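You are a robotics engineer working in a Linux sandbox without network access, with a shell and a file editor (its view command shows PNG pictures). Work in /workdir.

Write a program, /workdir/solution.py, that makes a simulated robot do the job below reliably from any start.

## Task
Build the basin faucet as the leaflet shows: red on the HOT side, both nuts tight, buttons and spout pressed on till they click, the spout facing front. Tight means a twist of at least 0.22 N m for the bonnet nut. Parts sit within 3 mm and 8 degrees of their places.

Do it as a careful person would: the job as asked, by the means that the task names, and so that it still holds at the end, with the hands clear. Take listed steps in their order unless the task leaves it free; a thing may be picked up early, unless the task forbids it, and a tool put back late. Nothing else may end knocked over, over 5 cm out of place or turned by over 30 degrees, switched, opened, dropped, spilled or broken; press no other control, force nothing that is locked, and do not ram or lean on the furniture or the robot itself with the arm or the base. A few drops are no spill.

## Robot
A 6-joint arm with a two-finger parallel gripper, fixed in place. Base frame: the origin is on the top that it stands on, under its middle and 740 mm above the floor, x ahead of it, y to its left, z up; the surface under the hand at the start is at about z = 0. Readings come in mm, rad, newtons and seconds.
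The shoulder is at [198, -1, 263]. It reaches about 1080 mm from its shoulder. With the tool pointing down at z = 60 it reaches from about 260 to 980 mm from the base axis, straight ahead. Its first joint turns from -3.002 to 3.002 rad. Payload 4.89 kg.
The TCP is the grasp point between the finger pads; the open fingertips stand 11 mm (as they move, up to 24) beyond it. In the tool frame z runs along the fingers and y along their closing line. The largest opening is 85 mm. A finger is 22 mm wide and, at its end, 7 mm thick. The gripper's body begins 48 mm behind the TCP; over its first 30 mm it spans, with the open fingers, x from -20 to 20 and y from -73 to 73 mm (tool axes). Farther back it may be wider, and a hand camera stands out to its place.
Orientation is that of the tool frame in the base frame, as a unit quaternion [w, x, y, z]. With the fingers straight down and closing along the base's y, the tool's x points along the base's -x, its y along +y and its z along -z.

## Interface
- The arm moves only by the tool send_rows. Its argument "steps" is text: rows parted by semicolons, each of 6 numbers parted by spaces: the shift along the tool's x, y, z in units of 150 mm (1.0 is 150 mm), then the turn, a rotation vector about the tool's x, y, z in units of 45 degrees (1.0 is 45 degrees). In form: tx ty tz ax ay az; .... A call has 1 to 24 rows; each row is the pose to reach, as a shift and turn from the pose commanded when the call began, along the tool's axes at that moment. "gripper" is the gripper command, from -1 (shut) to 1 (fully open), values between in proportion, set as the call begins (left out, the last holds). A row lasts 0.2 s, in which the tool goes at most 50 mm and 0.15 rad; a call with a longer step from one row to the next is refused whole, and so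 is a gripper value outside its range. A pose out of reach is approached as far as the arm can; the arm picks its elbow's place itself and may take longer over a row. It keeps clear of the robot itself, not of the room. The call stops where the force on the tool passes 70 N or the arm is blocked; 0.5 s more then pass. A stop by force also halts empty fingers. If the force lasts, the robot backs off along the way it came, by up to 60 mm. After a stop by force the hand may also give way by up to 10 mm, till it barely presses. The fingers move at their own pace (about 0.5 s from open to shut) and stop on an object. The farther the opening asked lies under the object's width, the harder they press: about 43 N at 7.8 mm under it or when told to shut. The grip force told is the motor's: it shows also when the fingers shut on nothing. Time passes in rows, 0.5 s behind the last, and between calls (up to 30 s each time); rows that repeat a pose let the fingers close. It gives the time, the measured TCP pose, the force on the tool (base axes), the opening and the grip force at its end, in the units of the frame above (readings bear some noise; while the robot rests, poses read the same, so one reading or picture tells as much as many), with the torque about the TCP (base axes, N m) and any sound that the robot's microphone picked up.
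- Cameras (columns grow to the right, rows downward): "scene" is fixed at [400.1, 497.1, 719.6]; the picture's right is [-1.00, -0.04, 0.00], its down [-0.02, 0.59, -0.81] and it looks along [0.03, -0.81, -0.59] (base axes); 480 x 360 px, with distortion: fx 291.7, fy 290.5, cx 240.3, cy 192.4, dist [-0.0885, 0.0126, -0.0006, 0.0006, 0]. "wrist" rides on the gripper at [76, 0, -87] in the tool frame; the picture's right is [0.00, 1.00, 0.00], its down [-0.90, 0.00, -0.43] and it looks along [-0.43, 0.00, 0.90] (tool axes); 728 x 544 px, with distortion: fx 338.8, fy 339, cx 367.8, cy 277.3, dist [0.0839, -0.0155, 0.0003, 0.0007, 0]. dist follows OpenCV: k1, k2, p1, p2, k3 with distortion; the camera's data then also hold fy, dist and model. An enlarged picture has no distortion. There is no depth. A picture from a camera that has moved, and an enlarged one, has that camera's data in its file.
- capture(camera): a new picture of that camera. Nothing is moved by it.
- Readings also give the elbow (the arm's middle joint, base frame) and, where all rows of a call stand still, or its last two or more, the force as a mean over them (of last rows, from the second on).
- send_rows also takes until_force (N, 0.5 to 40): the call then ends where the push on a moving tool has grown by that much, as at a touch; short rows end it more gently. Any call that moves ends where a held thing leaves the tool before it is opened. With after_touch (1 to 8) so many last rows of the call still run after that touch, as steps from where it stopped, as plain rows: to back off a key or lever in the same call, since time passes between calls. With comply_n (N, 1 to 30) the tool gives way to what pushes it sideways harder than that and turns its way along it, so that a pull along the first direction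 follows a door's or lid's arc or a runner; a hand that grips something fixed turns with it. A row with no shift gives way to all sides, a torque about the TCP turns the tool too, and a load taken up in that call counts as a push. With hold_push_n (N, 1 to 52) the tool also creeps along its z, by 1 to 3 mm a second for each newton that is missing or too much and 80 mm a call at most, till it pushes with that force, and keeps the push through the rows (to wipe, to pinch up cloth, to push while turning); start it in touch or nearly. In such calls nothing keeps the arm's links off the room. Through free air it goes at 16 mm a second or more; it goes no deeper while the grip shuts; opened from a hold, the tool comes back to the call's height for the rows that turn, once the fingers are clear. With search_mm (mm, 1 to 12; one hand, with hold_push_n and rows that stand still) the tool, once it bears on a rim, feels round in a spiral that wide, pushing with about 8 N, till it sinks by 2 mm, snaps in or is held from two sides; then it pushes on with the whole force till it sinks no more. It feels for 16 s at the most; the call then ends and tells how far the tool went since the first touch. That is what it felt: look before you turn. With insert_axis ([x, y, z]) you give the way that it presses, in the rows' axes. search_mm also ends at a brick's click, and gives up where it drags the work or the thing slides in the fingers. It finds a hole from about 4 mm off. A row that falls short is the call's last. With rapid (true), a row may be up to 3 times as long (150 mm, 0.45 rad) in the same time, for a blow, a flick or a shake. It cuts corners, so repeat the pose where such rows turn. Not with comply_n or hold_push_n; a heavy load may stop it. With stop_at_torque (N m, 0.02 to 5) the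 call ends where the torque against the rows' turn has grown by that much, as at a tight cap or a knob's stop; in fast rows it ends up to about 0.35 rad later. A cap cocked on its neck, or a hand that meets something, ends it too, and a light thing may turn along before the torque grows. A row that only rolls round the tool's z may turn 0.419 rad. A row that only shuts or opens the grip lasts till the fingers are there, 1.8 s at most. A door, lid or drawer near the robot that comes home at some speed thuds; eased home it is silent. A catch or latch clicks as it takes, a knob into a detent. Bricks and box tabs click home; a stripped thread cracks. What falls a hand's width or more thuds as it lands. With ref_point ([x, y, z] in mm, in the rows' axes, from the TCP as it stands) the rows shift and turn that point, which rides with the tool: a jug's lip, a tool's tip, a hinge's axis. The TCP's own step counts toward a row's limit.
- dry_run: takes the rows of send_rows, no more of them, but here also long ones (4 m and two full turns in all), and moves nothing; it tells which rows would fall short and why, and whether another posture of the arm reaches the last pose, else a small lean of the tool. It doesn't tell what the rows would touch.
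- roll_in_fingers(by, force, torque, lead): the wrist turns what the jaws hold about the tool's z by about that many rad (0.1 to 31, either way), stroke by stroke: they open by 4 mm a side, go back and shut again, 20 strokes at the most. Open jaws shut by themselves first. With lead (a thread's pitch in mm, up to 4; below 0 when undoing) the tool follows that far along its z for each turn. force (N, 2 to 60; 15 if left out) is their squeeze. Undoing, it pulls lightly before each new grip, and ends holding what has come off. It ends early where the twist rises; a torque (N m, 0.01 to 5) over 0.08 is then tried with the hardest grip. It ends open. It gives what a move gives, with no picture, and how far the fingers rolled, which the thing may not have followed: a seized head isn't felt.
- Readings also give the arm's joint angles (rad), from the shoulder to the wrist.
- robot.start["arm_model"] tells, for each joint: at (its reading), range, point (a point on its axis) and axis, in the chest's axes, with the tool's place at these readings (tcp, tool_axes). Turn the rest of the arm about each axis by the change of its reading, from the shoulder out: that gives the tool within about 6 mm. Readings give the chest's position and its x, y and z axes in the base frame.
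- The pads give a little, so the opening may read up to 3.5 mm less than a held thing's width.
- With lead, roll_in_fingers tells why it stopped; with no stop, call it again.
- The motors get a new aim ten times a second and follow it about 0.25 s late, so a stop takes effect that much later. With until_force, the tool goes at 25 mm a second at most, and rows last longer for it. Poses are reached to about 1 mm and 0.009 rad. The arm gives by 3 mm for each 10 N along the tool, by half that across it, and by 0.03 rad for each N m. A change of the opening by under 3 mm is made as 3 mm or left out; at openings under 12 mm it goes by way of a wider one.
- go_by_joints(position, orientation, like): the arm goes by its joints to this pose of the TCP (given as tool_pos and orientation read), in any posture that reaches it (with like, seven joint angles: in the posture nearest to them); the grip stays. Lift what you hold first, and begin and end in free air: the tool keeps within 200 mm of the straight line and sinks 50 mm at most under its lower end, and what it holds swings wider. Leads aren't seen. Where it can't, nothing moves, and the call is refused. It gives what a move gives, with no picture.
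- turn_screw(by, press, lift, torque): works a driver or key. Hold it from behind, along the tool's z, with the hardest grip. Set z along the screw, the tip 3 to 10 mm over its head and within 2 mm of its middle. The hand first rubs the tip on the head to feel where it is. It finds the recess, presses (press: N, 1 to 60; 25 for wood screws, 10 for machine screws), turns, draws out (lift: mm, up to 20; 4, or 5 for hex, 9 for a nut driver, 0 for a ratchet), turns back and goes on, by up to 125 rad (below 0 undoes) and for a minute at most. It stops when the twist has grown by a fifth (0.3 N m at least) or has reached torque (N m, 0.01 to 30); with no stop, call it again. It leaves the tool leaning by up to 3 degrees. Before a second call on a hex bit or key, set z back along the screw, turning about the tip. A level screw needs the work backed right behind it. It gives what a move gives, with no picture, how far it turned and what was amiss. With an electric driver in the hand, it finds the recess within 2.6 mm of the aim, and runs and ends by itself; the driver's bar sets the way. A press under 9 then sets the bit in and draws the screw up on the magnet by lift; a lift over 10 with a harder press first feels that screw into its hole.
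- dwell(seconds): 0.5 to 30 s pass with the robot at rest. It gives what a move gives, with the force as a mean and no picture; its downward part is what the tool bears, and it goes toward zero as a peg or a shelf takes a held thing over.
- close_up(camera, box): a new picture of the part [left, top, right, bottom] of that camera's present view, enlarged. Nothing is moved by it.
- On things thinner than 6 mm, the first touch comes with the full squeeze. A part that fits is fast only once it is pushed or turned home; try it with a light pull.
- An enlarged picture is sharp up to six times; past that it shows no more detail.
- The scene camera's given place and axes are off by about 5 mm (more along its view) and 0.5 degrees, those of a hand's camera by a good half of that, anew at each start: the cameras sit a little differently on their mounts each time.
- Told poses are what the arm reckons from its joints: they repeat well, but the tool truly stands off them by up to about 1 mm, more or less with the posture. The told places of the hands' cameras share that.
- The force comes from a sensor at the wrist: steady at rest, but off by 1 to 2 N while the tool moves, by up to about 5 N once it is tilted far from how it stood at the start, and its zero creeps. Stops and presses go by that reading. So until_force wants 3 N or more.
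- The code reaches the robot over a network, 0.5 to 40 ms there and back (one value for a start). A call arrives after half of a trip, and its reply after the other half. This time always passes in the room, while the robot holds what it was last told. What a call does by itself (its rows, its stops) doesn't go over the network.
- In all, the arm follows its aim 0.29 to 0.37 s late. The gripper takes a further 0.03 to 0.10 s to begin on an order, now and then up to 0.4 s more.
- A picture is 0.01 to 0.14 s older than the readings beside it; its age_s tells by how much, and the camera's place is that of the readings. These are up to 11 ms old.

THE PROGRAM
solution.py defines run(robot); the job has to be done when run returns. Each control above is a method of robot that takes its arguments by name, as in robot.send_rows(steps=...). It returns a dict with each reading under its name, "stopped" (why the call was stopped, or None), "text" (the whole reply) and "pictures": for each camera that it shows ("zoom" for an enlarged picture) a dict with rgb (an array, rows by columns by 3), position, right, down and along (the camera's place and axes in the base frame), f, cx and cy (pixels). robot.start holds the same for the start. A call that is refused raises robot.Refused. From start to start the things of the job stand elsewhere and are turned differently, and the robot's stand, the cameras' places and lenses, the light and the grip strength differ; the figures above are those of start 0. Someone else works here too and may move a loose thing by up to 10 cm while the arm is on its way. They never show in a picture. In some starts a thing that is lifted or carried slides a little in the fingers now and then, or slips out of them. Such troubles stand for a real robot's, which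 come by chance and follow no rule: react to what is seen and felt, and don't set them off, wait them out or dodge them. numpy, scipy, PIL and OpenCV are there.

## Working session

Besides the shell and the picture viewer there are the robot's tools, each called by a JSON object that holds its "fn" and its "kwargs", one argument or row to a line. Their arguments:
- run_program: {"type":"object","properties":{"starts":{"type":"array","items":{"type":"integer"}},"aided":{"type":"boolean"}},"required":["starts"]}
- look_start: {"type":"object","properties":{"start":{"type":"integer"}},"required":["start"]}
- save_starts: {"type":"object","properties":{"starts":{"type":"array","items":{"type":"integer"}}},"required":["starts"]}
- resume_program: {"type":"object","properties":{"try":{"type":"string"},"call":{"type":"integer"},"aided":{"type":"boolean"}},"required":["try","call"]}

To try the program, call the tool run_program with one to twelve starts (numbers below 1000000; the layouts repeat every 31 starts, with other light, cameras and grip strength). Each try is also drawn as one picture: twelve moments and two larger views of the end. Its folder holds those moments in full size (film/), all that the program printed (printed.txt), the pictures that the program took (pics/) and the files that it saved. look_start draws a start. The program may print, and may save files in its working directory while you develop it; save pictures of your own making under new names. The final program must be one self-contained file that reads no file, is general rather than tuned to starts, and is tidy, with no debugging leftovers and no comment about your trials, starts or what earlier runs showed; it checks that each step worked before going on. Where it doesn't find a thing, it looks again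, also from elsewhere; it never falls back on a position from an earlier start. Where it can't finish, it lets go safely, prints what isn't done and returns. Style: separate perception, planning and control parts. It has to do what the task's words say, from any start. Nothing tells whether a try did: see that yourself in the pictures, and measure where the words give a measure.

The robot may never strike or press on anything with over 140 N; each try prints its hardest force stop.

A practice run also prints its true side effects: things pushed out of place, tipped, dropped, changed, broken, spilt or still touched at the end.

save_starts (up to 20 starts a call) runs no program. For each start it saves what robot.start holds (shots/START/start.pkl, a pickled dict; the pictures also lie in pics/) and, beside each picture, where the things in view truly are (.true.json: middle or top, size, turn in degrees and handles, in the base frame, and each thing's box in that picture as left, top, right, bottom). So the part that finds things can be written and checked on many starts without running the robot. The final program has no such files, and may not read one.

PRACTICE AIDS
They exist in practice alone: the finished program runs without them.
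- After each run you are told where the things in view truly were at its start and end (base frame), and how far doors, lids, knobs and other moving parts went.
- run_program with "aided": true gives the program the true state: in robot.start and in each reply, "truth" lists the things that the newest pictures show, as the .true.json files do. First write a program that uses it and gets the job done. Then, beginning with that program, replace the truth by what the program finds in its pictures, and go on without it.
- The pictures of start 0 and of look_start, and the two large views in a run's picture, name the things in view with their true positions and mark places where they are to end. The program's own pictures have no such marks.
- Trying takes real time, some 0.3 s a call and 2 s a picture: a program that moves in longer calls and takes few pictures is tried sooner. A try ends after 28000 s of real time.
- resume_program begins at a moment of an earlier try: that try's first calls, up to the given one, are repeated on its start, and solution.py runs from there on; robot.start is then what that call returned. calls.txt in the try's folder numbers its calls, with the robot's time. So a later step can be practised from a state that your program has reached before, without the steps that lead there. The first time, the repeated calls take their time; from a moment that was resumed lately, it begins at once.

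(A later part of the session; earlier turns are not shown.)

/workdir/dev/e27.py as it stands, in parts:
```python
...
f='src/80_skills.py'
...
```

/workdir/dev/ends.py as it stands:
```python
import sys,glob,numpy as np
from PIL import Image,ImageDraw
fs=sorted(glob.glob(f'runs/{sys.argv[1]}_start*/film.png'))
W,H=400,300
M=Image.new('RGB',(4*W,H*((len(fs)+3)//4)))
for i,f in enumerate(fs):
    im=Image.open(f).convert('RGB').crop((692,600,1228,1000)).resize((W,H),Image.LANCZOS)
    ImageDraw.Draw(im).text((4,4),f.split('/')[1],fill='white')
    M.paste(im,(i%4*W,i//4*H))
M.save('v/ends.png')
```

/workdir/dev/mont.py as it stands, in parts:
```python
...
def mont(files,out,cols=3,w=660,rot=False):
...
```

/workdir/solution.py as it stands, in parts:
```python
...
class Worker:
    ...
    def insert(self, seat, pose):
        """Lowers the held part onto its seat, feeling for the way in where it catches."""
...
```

View /workdir/v/ends.png

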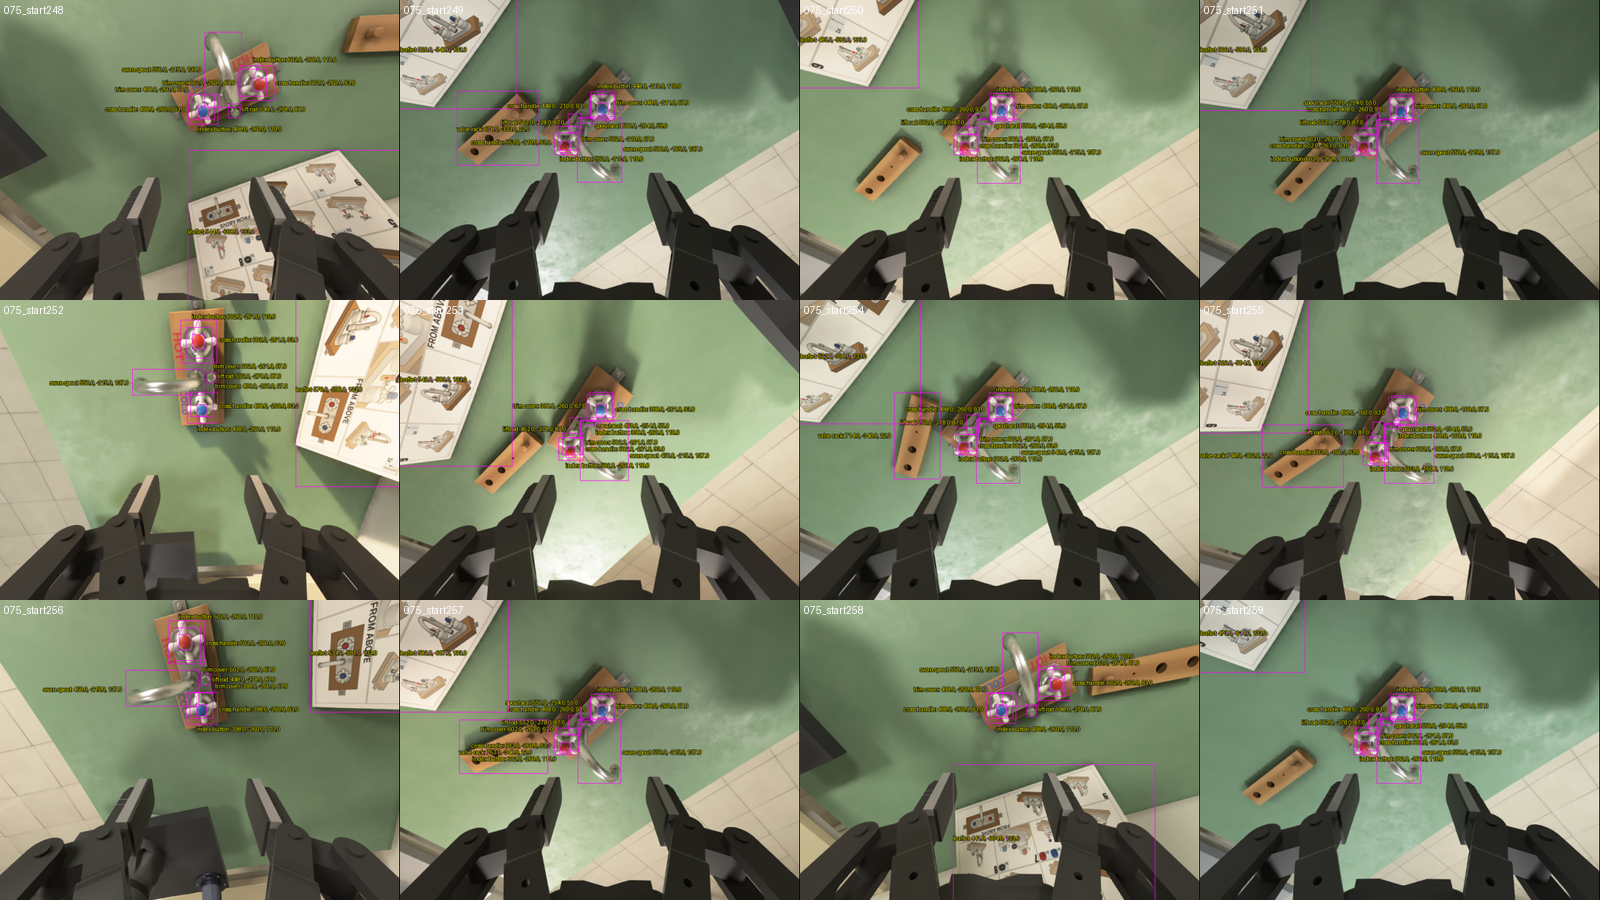

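```bash
cd /workdir; head -5 runs/075_start250/calls.txt | cut -c1-300; wc -l runs/075_start250/calls.txt; sed -n 345,425p runs/075_start250/calls.txt | cut -c1-170; ls runs/075_start250/pics | wc -l; ls runs/075_start250/pics | tail -70 | grep png | tr '\n' ' '
```

```text
1 1.9 s send_rows
2 5.2 s send_rows
3 5.2 s capture
4 8.8 s send_rows
5 8.8 s close_up
469 runs/075_start250/calls.txt
345 596.6 s send_rows
346 596.6 s close_up
347 601.7 s send_rows
348 601.7 s close_up
349 604.9 s dry_run
350 610.4 s send_rows
351 611.3 s send_rows
352 611.3 s close_up
353 612.5 s send_rows
354 614.8 s send_rows
355 615.9 s send_rows
356 617.0 s send_rows
357 617.0 s close_up
358 619.0 s send_rows
359 623.1 s send_rows
360 623.1 s close_up
361 625.3 s send_rows
362 628.5 s send_rows
363 628.5 s close_up
364 633.3 s send_rows
365 633.3 s close_up
366 637.0 s send_rows
367 637.0 s close_up
368 643.0 s send_rows
369 646.3 s send_rows
370 646.4 s close_up
371 648.9 s send_rows
372 648.9 s capture
373 652.3 s send_rows
374 652.3 s capture
375 652.5 s close_up
376 656.0 s send_rows
377 656.0 s close_up
378 659.4 s send_rows
379 659.4 s close_up
380 662.3 s dry_run
381 663.8 s send_rows
382 663.8 s close_up
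383 665.0 s send_rows
384 667.3 s send_rows
385 668.4 s send_rows
386 669.7 s send_rows
387 670.5 s send_rows
388 671.8 s send_rows
389 672.9 s send_rows
390 674.1 s send_rows
391 675.2 s send_rows
392 676.3 s send_rows
393 677.2 s send_rows
394 678.3 s send_rows
395 678.4 s close_up
396 680.3 s send_rows
397 683.8 s send_rows
398 683.9 s close_up
399 685.5 s send_rows
400 687.6 s send_rows
401 689.5 s send_rows
402 690.6 s send_rows
403 691.9 s send_rows
404 694.2 s send_rows
405 694.3 s close_up
406 697.7 s send_rows
407 697.7 s capture
408 700.8 s close_up
409 704.5 s send_rows
410 704.5 s close_up
411 709.7 s send_rows
412 709.7 s close_up
413 712.4 s dry_run
414 714.5 s send_rows
415 714.5 s close_up
416 716.0 s send_rows
417 720.5 s send_rows
418 721.8 s send_rows
419 721.8 s close_up
420 730.6 s send_rows
421 736.5 s send_rows
422 738.0 s send_rows
423 738.0 s close_up
424 746.5 s send_rows
425 751.9 s send_rows
240
399_zoom.png 403_zoom.png 406_zoom.png 408_zoom.png 410_zoom.png 413_zoom.png 415_wrist.png 417_wrist.png 418_zoom.png 421_zoom.png 423_zoom.png 426_zoom.png 439_zoom.png 442_zoom.png 450_zoom.png 452_wrist.png 453_zoom.png 455_zoom.png 457_zoom.png 460_zoom.png 464_zoom.png 469_zoom.png 476_zoom.png 478_wrist.png 479_zoom.png 482_zoom.png 484_zoom.png 487_zoom.png 491_zoom.png 494_zoom.png 506_zoom.png 509_zoom.png 511_zoom.png 513_zoom.png 515_zoom.png 
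```

```bash
cd /workdir; cat dev/mont.py; for s in 252 256; do ls runs/075_start$s/pics | grep png | tail -32 | tr '\n' ' '; echo; done
```

```text
import sys,cv2,numpy as np
def mont(files,out,cols=3,w=660,rot=False):
    ims=[]
    for f in files:
        m=cv2.imread(f) if isinstance(f,str) else f
        h=int(w*0.75)
        s=min(w/m.shape[1],h/m.shape[0])
        m=cv2.resize(m,None,fx=s,fy=s,interpolation=cv2.INTER_AREA if s<1 else cv2.INTER_CUBIC)
        if rot: m=m[::-1,::-1]
        c=np.zeros((h,w,3),np.uint8); c[:m.shape[0],:m.shape[1]]=m[:h,:w]
        if isinstance(f,str): cv2.putText(c,'/'.join(f.split('/')[-3::2]),(4,16),0,0.5,(0,255,255),1)
        ims.append(c)
    while len(ims)%cols: ims.append(ims[0]*0)
    cv2.imwrite(out,np.vstack([np.hstack(ims[r:r+cols]) for r in range(0,len(ims),cols)]))
if __name__=='__main__':
    mont(sys.argv[4:],sys.argv[1],int(sys.argv[2]),abs(int(sys.argv[3])),int(sys.argv[3])<0)
375_zoom.png 379_zoom.png 386_zoom.png 388_zoom.png 391_zoom.png 395_zoom.png 401_zoom.png 403_wrist.png 404_zoom.png 406_zoom.png 409_zoom.png 412_zoom.png 416_zoom.png 420_zoom.png 429_zoom.png 431_wrist.png 432_zoom.png 434_zoom.png 436_zoom.png 439_zoom.png 443_zoom.png 447_zoom.png 459_zoom.png 461_zoom.png 463_zoom.png 465_zoom.png 469_zoom.png 471_zoom.png 474_zoom.png 476_zoom.png 478_zoom.png 480_zoom.png 
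351_zoom.png 354_zoom.png 360_zoom.png 366_zoom.png 368_wrist.png 369_zoom.png 371_zoom.png 373_zoom.png 376_zoom.png 382_zoom.png 385_zoom.png 393_zoom.png 395_wrist.png 396_zoom.png 399_zoom.png 401_zoom.png 404_zoom.png 408_zoom.png 413_zoom.png 420_zoom.png 422_wrist.png 423_zoom.png 425_zoom.png 428_zoom.png 431_zoom.png 435_zoom.png 438_zoom.png 449_zoom.png 452_zoom.png 454_zoom.png 456_zoom.png 458_zoom.png 
```

```bash
cd /workdir; P=runs/075_start250/pics; python3 dev/mont.py v/a.png 5 320 $(ls $P/*.png | awk -F/ '{n=$NF+0; if (n>=386 && n<=452) print}' | head -20); A=runs/075_start252/pics; B=runs/075_start256/pics; python3 dev/mont.py v/b.png 4 380 $A/395_zoom.png $A/401_zoom.png $A/420_zoom.png $A/429_zoom.png $B/385_zoom.png $B/393_zoom.png $B/413_zoom.png $B/420_zoom.png
```

```text
(no output)
```

View /workdir/v/a.png

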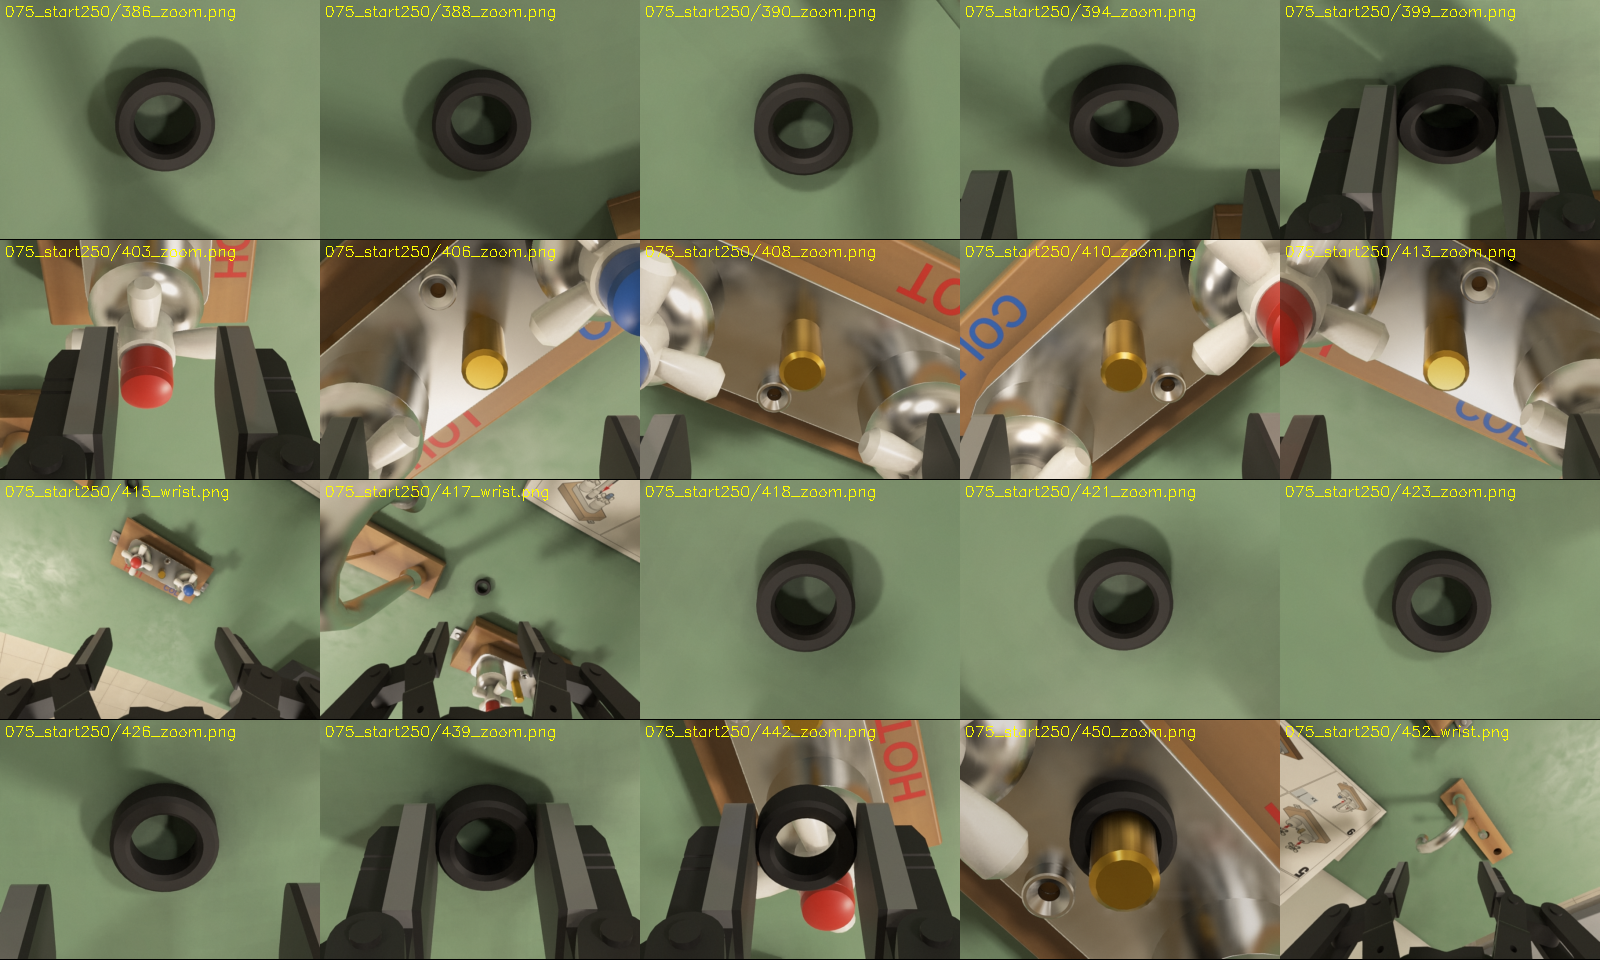

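View /workdir/v/b.png

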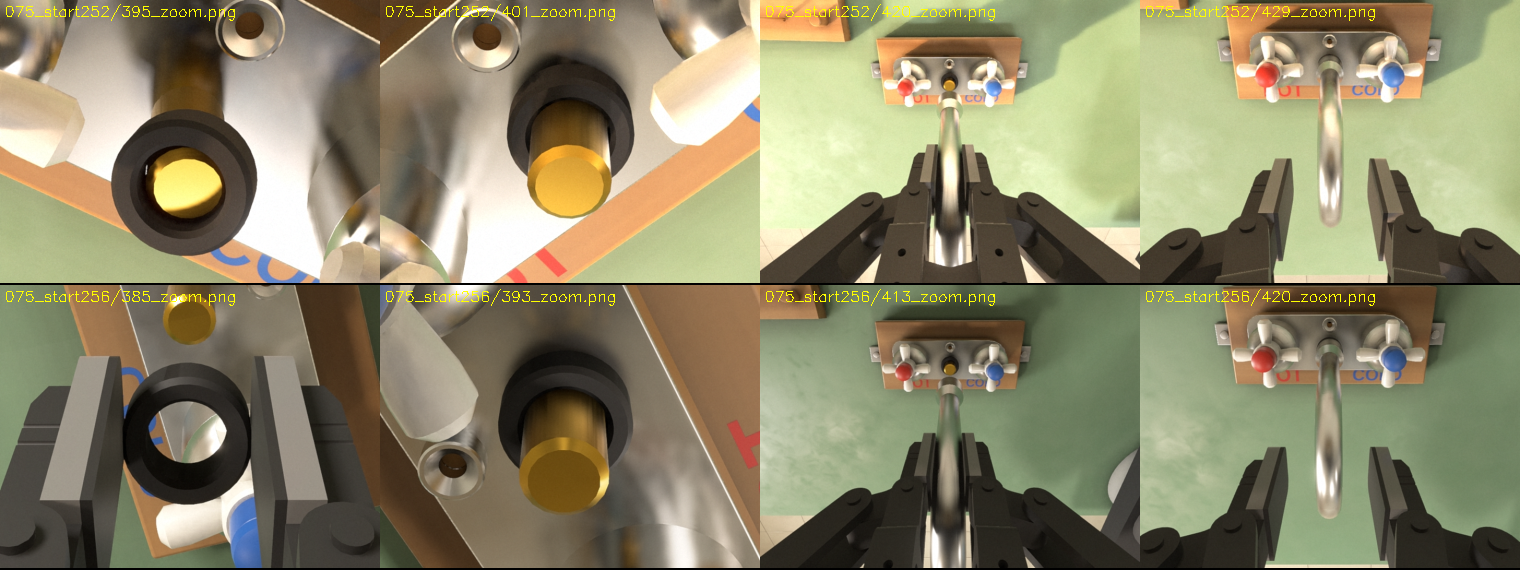

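{"fn": "run_program", "kwargs": {
  "starts": [260,261,262,263,264,265,266,267,268,269,270,271]
}}

```text
start 260: the program ran to its end; ended at 755 s after 451 calls; force stops 0; side effects: none; picture: runs/076_start260/film.png
truly, at the start (base frame, mm): valve cartridge middle [449.0, 187.0, 37.0], turned 103.0 degrees; trim cover middle [850.0, -292.0, 17.0], turned -129.0 degrees; cross handle middle [746.0, -340.0, 9.0], turned 32.0 degrees; valve cartridge middle [652.0, -50.0, 37.0], turned 82.0 degrees; trim cover middle [694.0, -165.0, 17.0], turned 86.0 degrees; cross handle middle [833.0, -442.0, 9.0], turned -27.0 degrees; spout seal middle [458.0, -306.0, 5.0], turned 171.0 degrees; lift rod middle [410.0, 57.0, 63.0], turned -35.0 degrees; bonnet nut middle [402.0, -94.0, 7.0], turned -23.0 degrees; index button middle [726.0, -261.0, 8.0], turned 88.0 degrees; bonnet nut middle [270.0, -152.0, 7.0], turned -44.0 degrees; index button middle [797.0, -213.0, 8.0], turned -136.0 degrees; swan spout middle [478.0, 60.0, 98.0], turned 145.0 degrees
truly, at the end (base frame, mm): trim cover middle [609.0, -242.0, 67.0], turned -115.0 degrees; cross handle middle [536.0, -168.0, 93.0], turned 45.0 degrees; trim cover middle [536.0, -169.0, 67.0], turned 73.0 degrees; cross handle middle [610.0, -242.0, 93.0], turned -44.0 degrees; spout seal middle [568.0, -209.0, 55.0], turned 166.0 degrees; lift rod middle [584.0, -191.0, 87.0], turned 0.0 degrees; index button middle [536.0, -168.0, 110.0], turned 88.0 degrees; index button middle [609.0, -242.0, 110.0], turned -152.0 degrees; swan spout middle [541.0, -237.0, 137.0], turned -45.0 degrees; leaflet middle [773.0, 72.0, 133.0], turned -48.0 degrees
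The faucet is built.

start 261: the program ran to its end; ended at 910 s after 515 calls; force stops 0; side effects: none; picture: runs/076_start261/film.png
truly, at the start (base frame, mm): valve cartridge middle [537.0, -424.0, 37.0], turned -41.0 degrees; trim cover middle [227.0, -186.0, 17.0], turned -95.0 degrees; cross handle middle [356.0, -416.0, 9.0], turned -105.0 degrees; valve cartridge middle [611.0, -217.0, 37.0], turned -50.0 degrees; trim cover middle [62.0, -274.0, 17.0], turned 149.0 degrees; cross handle middle [38.0, -444.0, 9.0], turned 61.0 degrees; spout seal middle [423.0, -75.0, 5.0], turned 46.0 degrees; lift rod middle [554.0, -390.0, 63.0], turned 156.0 degrees; bonnet nut middle [539.0, -242.0, 7.0], turned 179.0 degrees; index button middle [145.0, -300.0, 8.0], turned -135.0 degrees; bonnet nut middle [609.0, -146.0, 7.0], turned 45.0 degrees; index button middle [235.0, -350.0, 8.0], turned -57.0 degrees; swan spout middle [488.0, -407.0, 98.0], turned -24.0 degrees
truly, at the end (base frame, mm): trim cover middle [298.0, -261.0, 67.0], turned -64.0 degrees; cross handle middle [298.0, -261.0, 93.0], turned -90.0 degrees; trim cover middle [402.0, -261.0, 67.0], turned -166.0 degrees; cross handle middle [403.0, -260.0, 93.0], turned 90.0 degrees; spout seal middle [350.0, -254.0, 55.0], turned -170.0 degrees; lift rod middle [348.0, -279.0, 87.0], turned -90.0 degrees; index button middle [402.0, -260.0, 110.0], turned -90.0 degrees; index button middle [298.0, -260.0, 110.0], turned -42.0 degrees; swan spout middle [349.0, -215.0, 137.0], turned -179.0 degrees; leaflet middle [326.0, -603.0, 133.0], turned 177.0 degrees
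nut on the COLD side: the nut is no longer where it was
spout seal: the seal slipped out of the fingers
The faucet is built.

start 262: the program ran to its end; ended at 774 s after 453 calls; force stops 0; side effects: none; picture: runs/076_start262/film.png
truly, at the start (base frame, mm): valve cartridge middle [795.0, -262.0, 37.0], turned -176.0 degrees; trim cover middle [386.0, -145.0, 17.0], turned 83.0 degrees; cross handle middle [244.0, -321.0, 9.0], turned 153.0 degrees; valve cartridge middle [959.0, -219.0, 37.0], turned 70.0 degrees; trim cover middle [421.0, -382.0, 17.0], turned 59.0 degrees; cross handle middle [31.0, -301.0, 9.0], turned -100.0 degrees; spout seal middle [705.0, -281.0, 5.0], turned 151.0 degrees; lift rod middle [581.0, -352.0, 63.0], turned -176.0 degrees; bonnet nut middle [644.0, -96.0, 7.0], turned 143.0 degrees; index button middle [201.0, -433.0, 8.0], turned 162.0 degrees; bonnet nut middle [758.0, -177.0, 7.0], turned -178.0 degrees; index button middle [276.0, -436.0, 8.0], turned -56.0 degrees; swan spout middle [530.0, -397.0, 98.0], turned 4.0 degrees
truly, at the end (base frame, mm): trim cover middle [398.0, -260.0, 67.0], turned 54.0 degrees; cross handle middle [502.0, -260.0, 93.0], turned -180.0 degrees; trim cover middle [502.0, -260.0, 67.0], turned 44.0 degrees; cross handle middle [398.0, -260.0, 93.0], turned -90.0 degrees; lift rod middle [448.0, -278.0, 87.0], turned -45.0 degrees; index button middle [502.0, -260.0, 110.0], turned -153.0 degrees; index button middle [398.0, -260.0, 110.0], turned -16.0 degrees; swan spout middle [451.0, -215.0, 137.0], turned 179.0 degrees; valve rack middle [606.0, -350.0, 22.0], turned -176.0 degrees; leaflet middle [531.0, -581.0, 133.0], turned 176.0 degrees
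handle on the COLD side: the arm stopped on its way (stopped in row 14: the held thing left the tool; the commanded pose is now the measured one)
The faucet is built.

start 263: the program ran to its end; ended at 737 s after 432 calls; force stops 0; side effects: none; picture: runs/076_start263/film.png
truly, at the start (base frame, mm): valve cartridge middle [913.0, -272.0, 37.0], turned -147.0 degrees; trim cover middle [44.0, -303.0, 17.0], turned -130.0 degrees; cross handle middle [297.0, -337.0, 9.0], turned 98.0 degrees; valve cartridge middle [563.0, -397.0, 37.0], turned -13.0 degrees; trim cover middle [212.0, -180.0, 17.0], turned -151.0 degrees; cross handle middle [454.0, -385.0, 9.0], turned -136.0 degrees; spout seal middle [679.0, -196.0, 5.0], turned -33.0 degrees; lift rod middle [724.0, -360.0, 63.0], turned -177.0 degrees; bonnet nut middle [521.0, -132.0, 7.0], turned 29.0 degrees; index button middle [182.0, -302.0, 8.0], turned -131.0 degrees; bonnet nut middle [700.0, -116.0, 7.0], turned -176.0 degrees; index button middle [267.0, -404.0, 8.0], turned 60.0 degrees; swan spout middle [673.0, -404.0, 98.0], turned 3.0 degrees; leaflet middle [382.0, -575.0, 133.0], turned 179.0 degrees; valve rack middle [751.0, -358.0, 22.0], turned -177.0 degrees
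truly, at the end (base frame, mm): trim cover middle [501.0, -260.0, 67.0], turned -85.0 degrees; cross handle middle [502.0, -261.0, 93.0], turned 179.0 degrees; trim cover middle [398.0, -260.0, 67.0], turned -121.0 degrees; cross handle middle [398.0, -260.0, 93.0], turned -91.0 degrees; lift rod middle [448.0, -278.0, 87.0], turned -31.0 degrees; index button middle [502.0, -260.0, 110.0], turned -86.0 degrees; index button middle [398.0, -260.0, 110.0], turned 74.0 degrees; swan spout middle [450.0, -215.0, 137.0], turned -180.0 degrees; leaflet middle [382.0, -575.0, 133.0], turned 179.0 degrees
cover on the COLD side: the arm stopped on its way (stopped in row 4: the held thing left the tool; the commanded pose is now the measured one)
The faucet is built.

start 264: the program ran to its end; ended at 778 s after 438 calls; force stops 0; side effects: none; picture: runs/076_start264/film.png
truly, at the start (base frame, mm): valve cartridge middle [23.0, 838.0, 37.0], turned 56.0 degrees; trim cover middle [264.0, 298.0, 17.0], turned -107.0 degrees; cross handle middle [380.0, 516.0, 9.0], turned -30.0 degrees; valve cartridge middle [194.0, 672.0, 14.0], turned -100.0 degrees; trim cover middle [147.0, 481.0, 17.0], turned -14.0 degrees; cross handle middle [268.0, 378.0, 9.0], turned -1.0 degrees; spout seal middle [352.0, 677.0, 5.0], turned -108.0 degrees; lift rod middle [346.0, 863.0, 63.0], turned -96.0 degrees; bonnet nut middle [175.0, 764.0, 7.0], turned 74.0 degrees; index button middle [449.0, 197.0, 8.0], turned -66.0 degrees; bonnet nut middle [161.0, 827.0, 7.0], turned -104.0 degrees; index button middle [366.0, 343.0, 8.0], turned 118.0 degrees; swan spout middle [382.0, 805.0, 98.0], turned 84.0 degrees
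truly, at the end (base frame, mm): trim cover middle [260.0, 499.0, 67.0], turned -76.0 degrees; cross handle middle [260.0, 498.0, 93.0], turned 0.0 degrees; trim cover middle [261.0, 602.0, 67.0], turned -29.0 degrees; cross handle middle [260.0, 603.0, 93.0], turned 0.0 degrees; spout seal middle [254.0, 550.0, 55.0], turned -112.0 degrees; lift rod middle [278.0, 552.0, 87.0], turned -135.0 degrees; index button middle [260.0, 603.0, 110.0], turned 8.0 degrees; index button middle [260.0, 498.0, 110.0], turned 133.0 degrees; swan spout middle [215.0, 551.0, 137.0], turned -91.0 degrees; leaflet middle [572.0, 514.0, 133.0], turned -102.0 degrees
The faucet is built.

start 265: the program ran to its end; ended at 770 s after 462 calls; force stops 0; side effects: none; picture: runs/076_start265/film.png
truly, at the start (base frame, mm): valve cartridge middle [838.0, -48.0, 37.0], turned 151.0 degrees; trim cover middle [616.0, -140.0, 17.0], turned -38.0 degrees; cross handle middle [377.0, -263.0, 9.0], turned 84.0 degrees; valve cartridge middle [584.0, -356.0, 37.0], turned 52.0 degrees; trim cover middle [326.0, -345.0, 17.0], turned -73.0 degrees; cross handle middle [254.0, -478.0, 9.0], turned -11.0 degrees; spout seal middle [896.0, -157.0, 5.0], turned -165.0 degrees; bonnet nut middle [708.0, -106.0, 7.0], turned 163.0 degrees; bonnet nut middle [804.0, -218.0, 7.0], turned -153.0 degrees; swan spout middle [726.0, -382.0, 98.0], turned -23.0 degrees
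truly, at the end (base frame, mm): trim cover middle [602.0, -261.0, 67.0], turned -54.0 degrees; cross handle middle [602.0, -260.0, 93.0], turned 89.0 degrees; trim cover middle [498.0, -260.0, 67.0], turned -43.0 degrees; cross handle middle [498.0, -260.0, 93.0], turned 1.0 degrees; spout seal middle [550.0, -254.0, 55.0], turned 71.0 degrees; lift rod middle [552.0, -279.0, 87.0], turned 123.0 degrees; index button middle [602.0, -260.0, 110.0], turned -138.0 degrees; index button middle [498.0, -259.0, 110.0], turned -161.0 degrees; swan spout middle [550.0, -215.0, 137.0], turned -179.0 degrees; leaflet middle [623.0, -579.0, 133.0], turned -179.0 degrees
The faucet is built.

start 266: the program ran to its end; ended at 703 s after 424 calls; force stops 0; side effects: none; picture: runs/076_start266/film.png
truly, at the start (base frame, mm): valve cartridge middle [430.0, 258.0, 37.0], turned -122.0 degrees; trim cover middle [939.0, -321.0, 17.0], turned 97.0 degrees; cross handle middle [480.0, -286.0, 9.0], turned -107.0 degrees; valve cartridge middle [391.0, -208.0, 37.0], turned 10.0 degrees; trim cover middle [591.0, -474.0, 17.0], turned -16.0 degrees; cross handle middle [632.0, -111.0, 9.0], turned 128.0 degrees; spout seal middle [429.0, -175.0, 5.0], turned 125.0 degrees; lift rod middle [374.0, 56.0, 63.0], turned -60.0 degrees; bonnet nut middle [384.0, -95.0, 7.0], turned -12.0 degrees; index button middle [839.0, -380.0, 8.0], turned -68.0 degrees; bonnet nut middle [328.0, -58.0, 7.0], turned -67.0 degrees; index button middle [715.0, -221.0, 8.0], turned -146.0 degrees; swan spout middle [437.0, 30.0, 98.0], turned 120.0 degrees
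truly, at the end (base frame, mm): trim cover middle [536.0, -168.0, 67.0], turned 67.0 degrees; cross handle middle [536.0, -168.0, 93.0], turned -135.0 degrees; trim cover middle [610.0, -242.0, 67.0], turned 14.0 degrees; cross handle middle [610.0, -242.0, 93.0], turned 135.0 degrees; spout seal middle [568.0, -209.0, 55.0], turned 106.0 degrees; lift rod middle [585.0, -191.0, 87.0], turned -31.0 degrees; index button middle [536.0, -168.0, 110.0], turned -69.0 degrees; index button middle [610.0, -242.0, 110.0], turned -131.0 degrees; swan spout middle [541.0, -237.0, 137.0], turned -45.0 degrees; leaflet middle [776.0, 23.0, 133.0], turned -38.0 degrees
The faucet is built.

start 267: the program ran to its end; ended at 783 s after 442 calls; force stops 0; side effects: none; picture: runs/076_start267/film.png
truly, at the start (base frame, mm): valve cartridge middle [538.0, -409.0, 37.0], turned 109.0 degrees; trim cover middle [132.0, -292.0, 17.0], turned 145.0 degrees; cross handle middle [102.0, -386.0, 9.0], turned 52.0 degrees; valve cartridge middle [766.0, -450.0, 37.0], turned -45.0 degrees; trim cover middle [266.0, -263.0, 17.0], turned -156.0 degrees; cross handle middle [338.0, -393.0, 9.0], turned -121.0 degrees; spout seal middle [670.0, -205.0, 5.0], turned -67.0 degrees; lift rod middle [747.0, -328.0, 63.0], turned -179.0 degrees; bonnet nut middle [612.0, -109.0, 7.0], turned -36.0 degrees; index button middle [178.0, -451.0, 8.0], turned 145.0 degrees; bonnet nut middle [683.0, -141.0, 7.0], turned 110.0 degrees; index button middle [236.0, -456.0, 8.0], turned 154.0 degrees; swan spout middle [694.0, -370.0, 98.0], turned 1.0 degrees
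truly, at the end (base frame, mm): trim cover middle [502.0, -260.0, 67.0], turned -153.0 degrees; cross handle middle [398.0, -260.0, 93.0], turned 87.0 degrees; trim cover middle [399.0, -260.0, 67.0], turned -125.0 degrees; cross handle middle [502.0, -260.0, 93.0], turned -90.0 degrees; spout seal middle [450.0, -254.0, 55.0], turned -23.0 degrees; lift rod middle [448.0, -279.0, 87.0], turned -55.0 degrees; index button middle [502.0, -260.0, 110.0], turned -174.0 degrees; index button middle [398.0, -260.0, 110.0], turned -175.0 degrees; swan spout middle [450.0, -215.0, 137.0], turned -180.0 degrees; leaflet middle [493.0, -588.0, 133.0], turned 176.0 degrees
The faucet is built.

start 268: the program ran to its end; ended at 735 s after 421 calls; force stops 0; side effects: none; picture: runs/076_start268/film.png
truly, at the start (base frame, mm): valve cartridge middle [797.0, -430.0, 37.0], turned -38.0 degrees; trim cover middle [138.0, -414.0, 17.0], turned -145.0 degrees; cross handle middle [226.0, -319.0, 9.0], turned -65.0 degrees; valve cartridge middle [474.0, -429.0, 37.0], turned -64.0 degrees; trim cover middle [273.0, -195.0, 17.0], turned -178.0 degrees; cross handle middle [118.0, -304.0, 9.0], turned 104.0 degrees; spout seal middle [791.0, -195.0, 5.0], turned 10.0 degrees; lift rod middle [707.0, -338.0, 63.0], turned -162.0 degrees; bonnet nut middle [638.0, -221.0, 7.0], turned -153.0 degrees; index button middle [288.0, -427.0, 8.0], turned 16.0 degrees; bonnet nut middle [711.0, -126.0, 7.0], turned 172.0 degrees; index button middle [393.0, -370.0, 8.0], turned 3.0 degrees; swan spout middle [669.0, -394.0, 98.0], turned 18.0 degrees; leaflet middle [450.0, -588.0, 133.0], turned 180.0 degrees
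truly, at the end (base frame, mm): trim cover middle [502.0, -260.0, 67.0], turned -55.0 degrees; cross handle middle [502.0, -260.0, 93.0], turned -90.0 degrees; trim cover middle [397.0, -260.0, 67.0], turned 167.0 degrees; cross handle middle [398.0, -260.0, 93.0], turned -180.0 degrees; lift rod middle [452.0, -278.0, 87.0], turned 166.0 degrees; index button middle [502.0, -260.0, 110.0], turned 61.0 degrees; index button middle [398.0, -260.0, 110.0], turned 19.0 degrees; swan spout middle [450.0, -215.0, 137.0], turned 180.0 degrees; leaflet middle [450.0, -588.0, 133.0], turned 180.0 degrees
The faucet is built.

start 269: the program ran to its end; ended at 704 s after 425 calls; force stops 0; side effects: none; picture: runs/076_start269/film.png
truly, at the start (base frame, mm): valve cartridge middle [926.0, -188.0, 37.0], turned -147.0 degrees; trim cover middle [400.0, -330.0, 17.0], turned -3.0 degrees; cross handle middle [456.0, -415.0, 9.0], turned 35.0 degrees; valve cartridge middle [570.0, -349.0, 37.0], turned 111.0 degrees; trim cover middle [279.0, -200.0, 17.0], turned -77.0 degrees; cross handle middle [277.0, -527.0, 9.0], turned 98.0 degrees; spout seal middle [619.0, -117.0, 5.0], turned 110.0 degrees; lift rod middle [867.0, -388.0, 63.0], turned 142.0 degrees; bonnet nut middle [682.0, -321.0, 7.0], turned 150.0 degrees; index button middle [307.0, -353.0, 8.0], turned -75.0 degrees; bonnet nut middle [775.0, -165.0, 7.0], turned -171.0 degrees; index button middle [308.0, -267.0, 8.0], turned 31.0 degrees; swan spout middle [799.0, -388.0, 98.0], turned -39.0 degrees; leaflet middle [546.0, -592.0, 133.0], turned 177.0 degrees
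truly, at the end (base frame, mm): trim cover middle [602.0, -261.0, 67.0], turned -2.0 degrees; cross handle middle [602.0, -261.0, 93.0], turned 89.0 degrees; trim cover middle [498.0, -260.0, 67.0], turned -78.0 degrees; cross handle middle [498.0, -260.0, 93.0], turned 90.0 degrees; spout seal middle [550.0, -254.0, 55.0], turned 30.0 degrees; lift rod middle [552.0, -278.0, 87.0], turned 104.0 degrees; index button middle [602.0, -260.0, 110.0], turned -46.0 degrees; index button middle [498.0, -260.0, 110.0], turned 61.0 degrees; swan spout middle [551.0, -215.0, 137.0], turned 179.0 degrees; leaflet middle [546.0, -592.0, 133.0], turned 177.0 degrees
The faucet is built.

start 270: the program ran to its end; ended at 746 s after 458 calls; force stops 0; side effects: none; picture: runs/076_start270/film.png
truly, at the start (base frame, mm): valve cartridge middle [687.0, -149.0, 37.0], turned 157.0 degrees; trim cover middle [609.0, -130.0, 17.0], turned -130.0 degrees; cross handle middle [603.0, -437.0, 9.0], turned 87.0 degrees; valve cartridge middle [817.0, -210.0, 37.0], turned -33.0 degrees; trim cover middle [422.0, -394.0, 17.0], turned 53.0 degrees; cross handle middle [456.0, -151.0, 9.0], turned -128.0 degrees; spout seal middle [836.0, -124.0, 5.0], turned 71.0 degrees; lift rod middle [786.0, -364.0, 63.0], turned 176.0 degrees; bonnet nut middle [711.0, -209.0, 7.0], turned 172.0 degrees; bonnet nut middle [719.0, -82.0, 7.0], turned -174.0 degrees; index button middle [561.0, -376.0, 8.0], turned -69.0 degrees; swan spout middle [729.0, -402.0, 98.0], turned -4.0 degrees; leaflet middle [573.0, -611.0, 133.0], turned 179.0 degrees; valve rack middle [812.0, -365.0, 22.0], turned 176.0 degrees
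truly, at the end (base frame, mm): trim cover middle [602.0, -260.0, 67.0], turned -132.0 degrees; cross handle middle [602.0, -260.0, 93.0], turned 90.0 degrees; trim cover middle [498.0, -260.0, 67.0], turned 82.0 degrees; cross handle middle [498.0, -260.0, 93.0], turned 180.0 degrees; spout seal middle [550.0, -254.0, 55.0], turned 61.0 degrees; lift rod middle [552.0, -278.0, 87.0], turned 135.0 degrees; index button middle [602.0, -260.0, 110.0], turned 74.0 degrees; index button middle [498.0, -260.0, 110.0], turned -54.0 degrees; swan spout middle [550.0, -215.0, 137.0], turned -180.0 degrees; leaflet middle [573.0, -611.0, 133.0], turned 179.0 degrees
The faucet is built.

start 271: the program ran to its end; ended at 739 s after 432 calls; force stops 0; side effects: none; picture: runs/076_start271/film.png
truly, at the start (base frame, mm): valve cartridge middle [767.0, -400.0, 37.0], turned 55.0 degrees; trim cover middle [314.0, -353.0, 17.0], turned 170.0 degrees; cross handle middle [439.0, -407.0, 9.0], turned -44.0 degrees; valve cartridge middle [794.0, -141.0, 37.0], turned 77.0 degrees; trim cover middle [444.0, -159.0, 17.0], turned 41.0 degrees; cross handle middle [177.0, -239.0, 9.0], turned -134.0 degrees; spout seal middle [910.0, -354.0, 5.0], turned -97.0 degrees; lift rod middle [594.0, -359.0, 63.0], turned -151.0 degrees; bonnet nut middle [525.0, -73.0, 7.0], turned 72.0 degrees; index button middle [166.0, -348.0, 8.0], turned -49.0 degrees; bonnet nut middle [751.0, -209.0, 7.0], turned -155.0 degrees; index button middle [229.0, -357.0, 8.0], turned -143.0 degrees; swan spout middle [567.0, -421.0, 98.0], turned 28.0 degrees; leaflet middle [436.0, -595.0, 133.0], turned 178.0 degrees
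truly, at the end (base frame, mm): trim cover middle [398.0, -261.0, 67.0], turned 170.0 degrees; cross handle middle [398.0, -261.0, 93.0], turned 0.0 degrees; trim cover middle [502.0, -260.0, 67.0], turned 56.0 degrees; cross handle middle [502.0, -260.0, 93.0], turned -90.0 degrees; lift rod middle [448.0, -279.0, 87.0], turned -14.0 degrees; index button middle [502.0, -260.0, 110.0], turned 11.0 degrees; index button middle [398.0, -261.0, 110.0], turned -114.0 degrees; swan spout middle [449.0, -215.0, 137.0], turned -179.0 degrees; valve rack middle [617.0, -346.0, 22.0], turned -151.0 degrees; leaflet middle [436.0, -595.0, 133.0], turned 178.0 degrees
The faucet is built.
```

```bash
cd /workdir; cmp solution.py dev/clean_075.py && echo same; cmp solution.py runs/076_start271/solution.py && echo same_as_run; python3 dev/ends.py 076; ls runs | tail -13
```

```text
same
same_as_run
075_start259
076_start260
076_start261
076_start262
076_start263
076_start264
076_start265
076_start266
076_start267
076_start268
076_start269
076_start270
076_start271
```

View /workdir/v/ends.png

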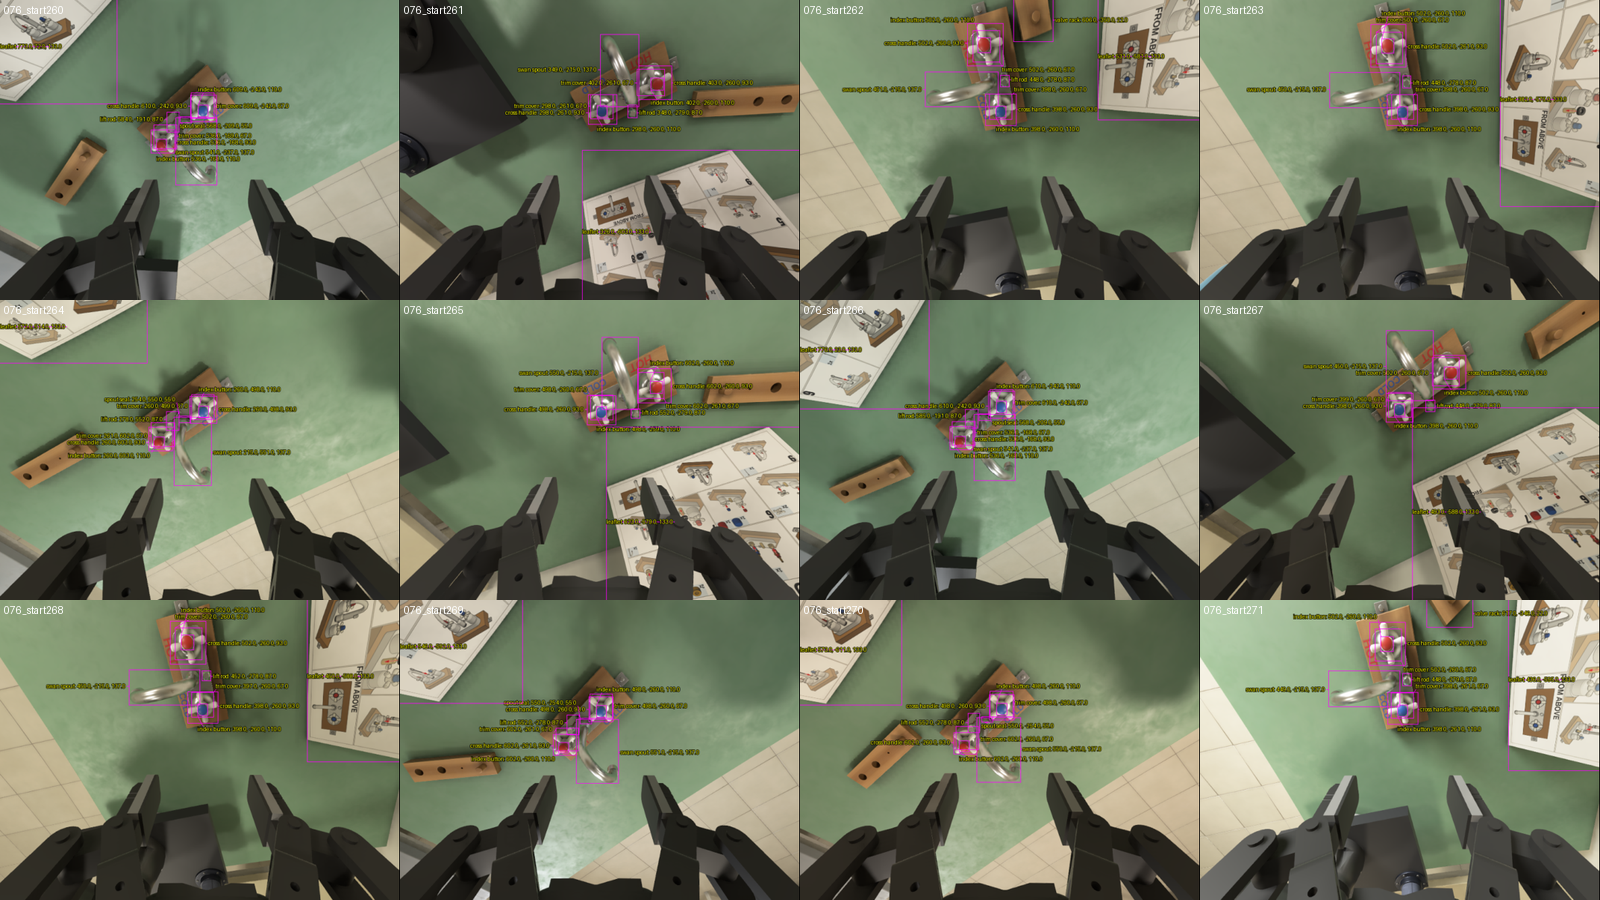

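```bash
cd /workdir; python3 - <<'EOF'
import glob,sys
sys.path.insert(0,'dev')
from mont import mont
out=[]
for s in (262,263,268,271):
    fs=sorted(glob.glob(f'runs/076_start{s}/pics/*.png'),key=lambda f:int(f.split('/')[-1].split('_')[0]))
    wide=[i for i,f in enumerate(fs) if f.endswith('wrist.png')]
    i=wide[-2]   # the wide look at the spout, just after the seal's last inspection
    out+=[fs[i-1],fs[i+6],fs[i+7]]
mont(out,'v/a.png',6,266)
fs=sorted(glob.glob('runs/076_start261/pics/*.png'),key=lambda f:int(f.split('/')[-1].split('_')[0]))
mont(fs[-46:-18],'v/b.png',7,228)
EOF
grep -n "open(\|pickle\|truth\|import os\|np.load\|imread\|imwrite" solution.py; grep -n "#" solution.py | grep -v "=====\|-----" | cut -c1-150
```

```text
18:SETBACKS = (Setback, ValueError, cv2.error)  # the last two come from fits to pictures that show too little
22:# Geometry: poses are 4 x 4 matrices
125:# Models: the solids that pictures are compared with and that the hand has to keep clear of
345:# The body's x runs from HOT to COLD, its y to the back.
379:# Lying chrome mirrors the table along its sides, so that only a bright core of it shows.
382:# Points along their axes, each with the radius there.
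386:# How far a part's axis leans, in degrees, in each way that it can lie other than standing.
419:# Perception: pictures
569:# Perception: fitting models to pictures
609:    for material in set(materials) - ({"any"} if on_table else {"any", "dark"}):  # a bore is dark only on the table
738:# Perception: finding the large things by their colours
741:# Each pattern lists places on or round a thing and the material to be seen there; "-" asks for anything else.
872:# Perception: finding the parts
1207:# Perception: what stands where
1215:POST_AT, POST_RADIUS = np.array([-96.0, -174.0]), 48.0  # the post that stands on the robot's plate
1216:TABLE = np.array([(-640, -330, 0), (640, 455, 0)])  # in the body's frame; a wall rises from its back edge
1337:# Planning: what the arm can reach
1340:LEAST_SPAN, LEAST_RADIUS, POST_DISTANCE = 160.0, 230.0, 114.0  # nearer than these, the arm meets the robot itself
1445:# Planning: keeping clear of things
1449:SAG = 22.0  # room for a load that slides down in the fingers
1450:CARRY_HEIGHT = 60.0  # above the low parts, wherever they may have been moved to
1538:# Planning: where the parts belong and how they are taken and set down
1544:DRAG = 32.0  # how far the fingertips draw a hemmed-in part
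1546:STEEP = 0.55  # the least downward share of the tool's axis
1547:# The leans in which parts are set down, the best first. A handle that is let go of on its edge tips onto its foot.
1557:    spins: tuple = ANY_SPIN  # the turns that it may have there
1558:    hover: float = 145.0  # the height that it is lowered from
1559:    mouth: float = 5.0  # how far above its rest it catches when it misses the way in
1560:    rest: float = 0.0  # how far above its place the fingers let go of it
1596:    most_tilt: float = np.pi / 2  # from the part's axis, either way up
1838:# Control: the arm, the gripper and the hand camera
1842:GIVE = np.array([0.15, 0.15, 0.3])  # mm for each N, along the tool's axes
1998:# Control: looking, taking and fitting
2001:HIGH = 360.0  # above everything on the bench
2002:CALIBRATION_POSES = ((0, HIGH, 0.0), (0, 230, 0.0), (0, 230, 2.1), (0, 230, -2.1), (90, 300, -1.0))  # x, z, roll
2006:TIGHT_TWIST, LEAST_TWIST = 0.3, 0.25  # N m
2007:ATTEMPTS, MOST_SEARCHES = 12, 12  # for each step of the leaflet
2286:        if expected.kind == "rod":  # its shaft is easily mistaken, and a slide along it is felt at the seat
2330:        if seat.kind == "seal":  # it can't feel its way, so it is lined up once more just over the spigot
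2572:# The job
```

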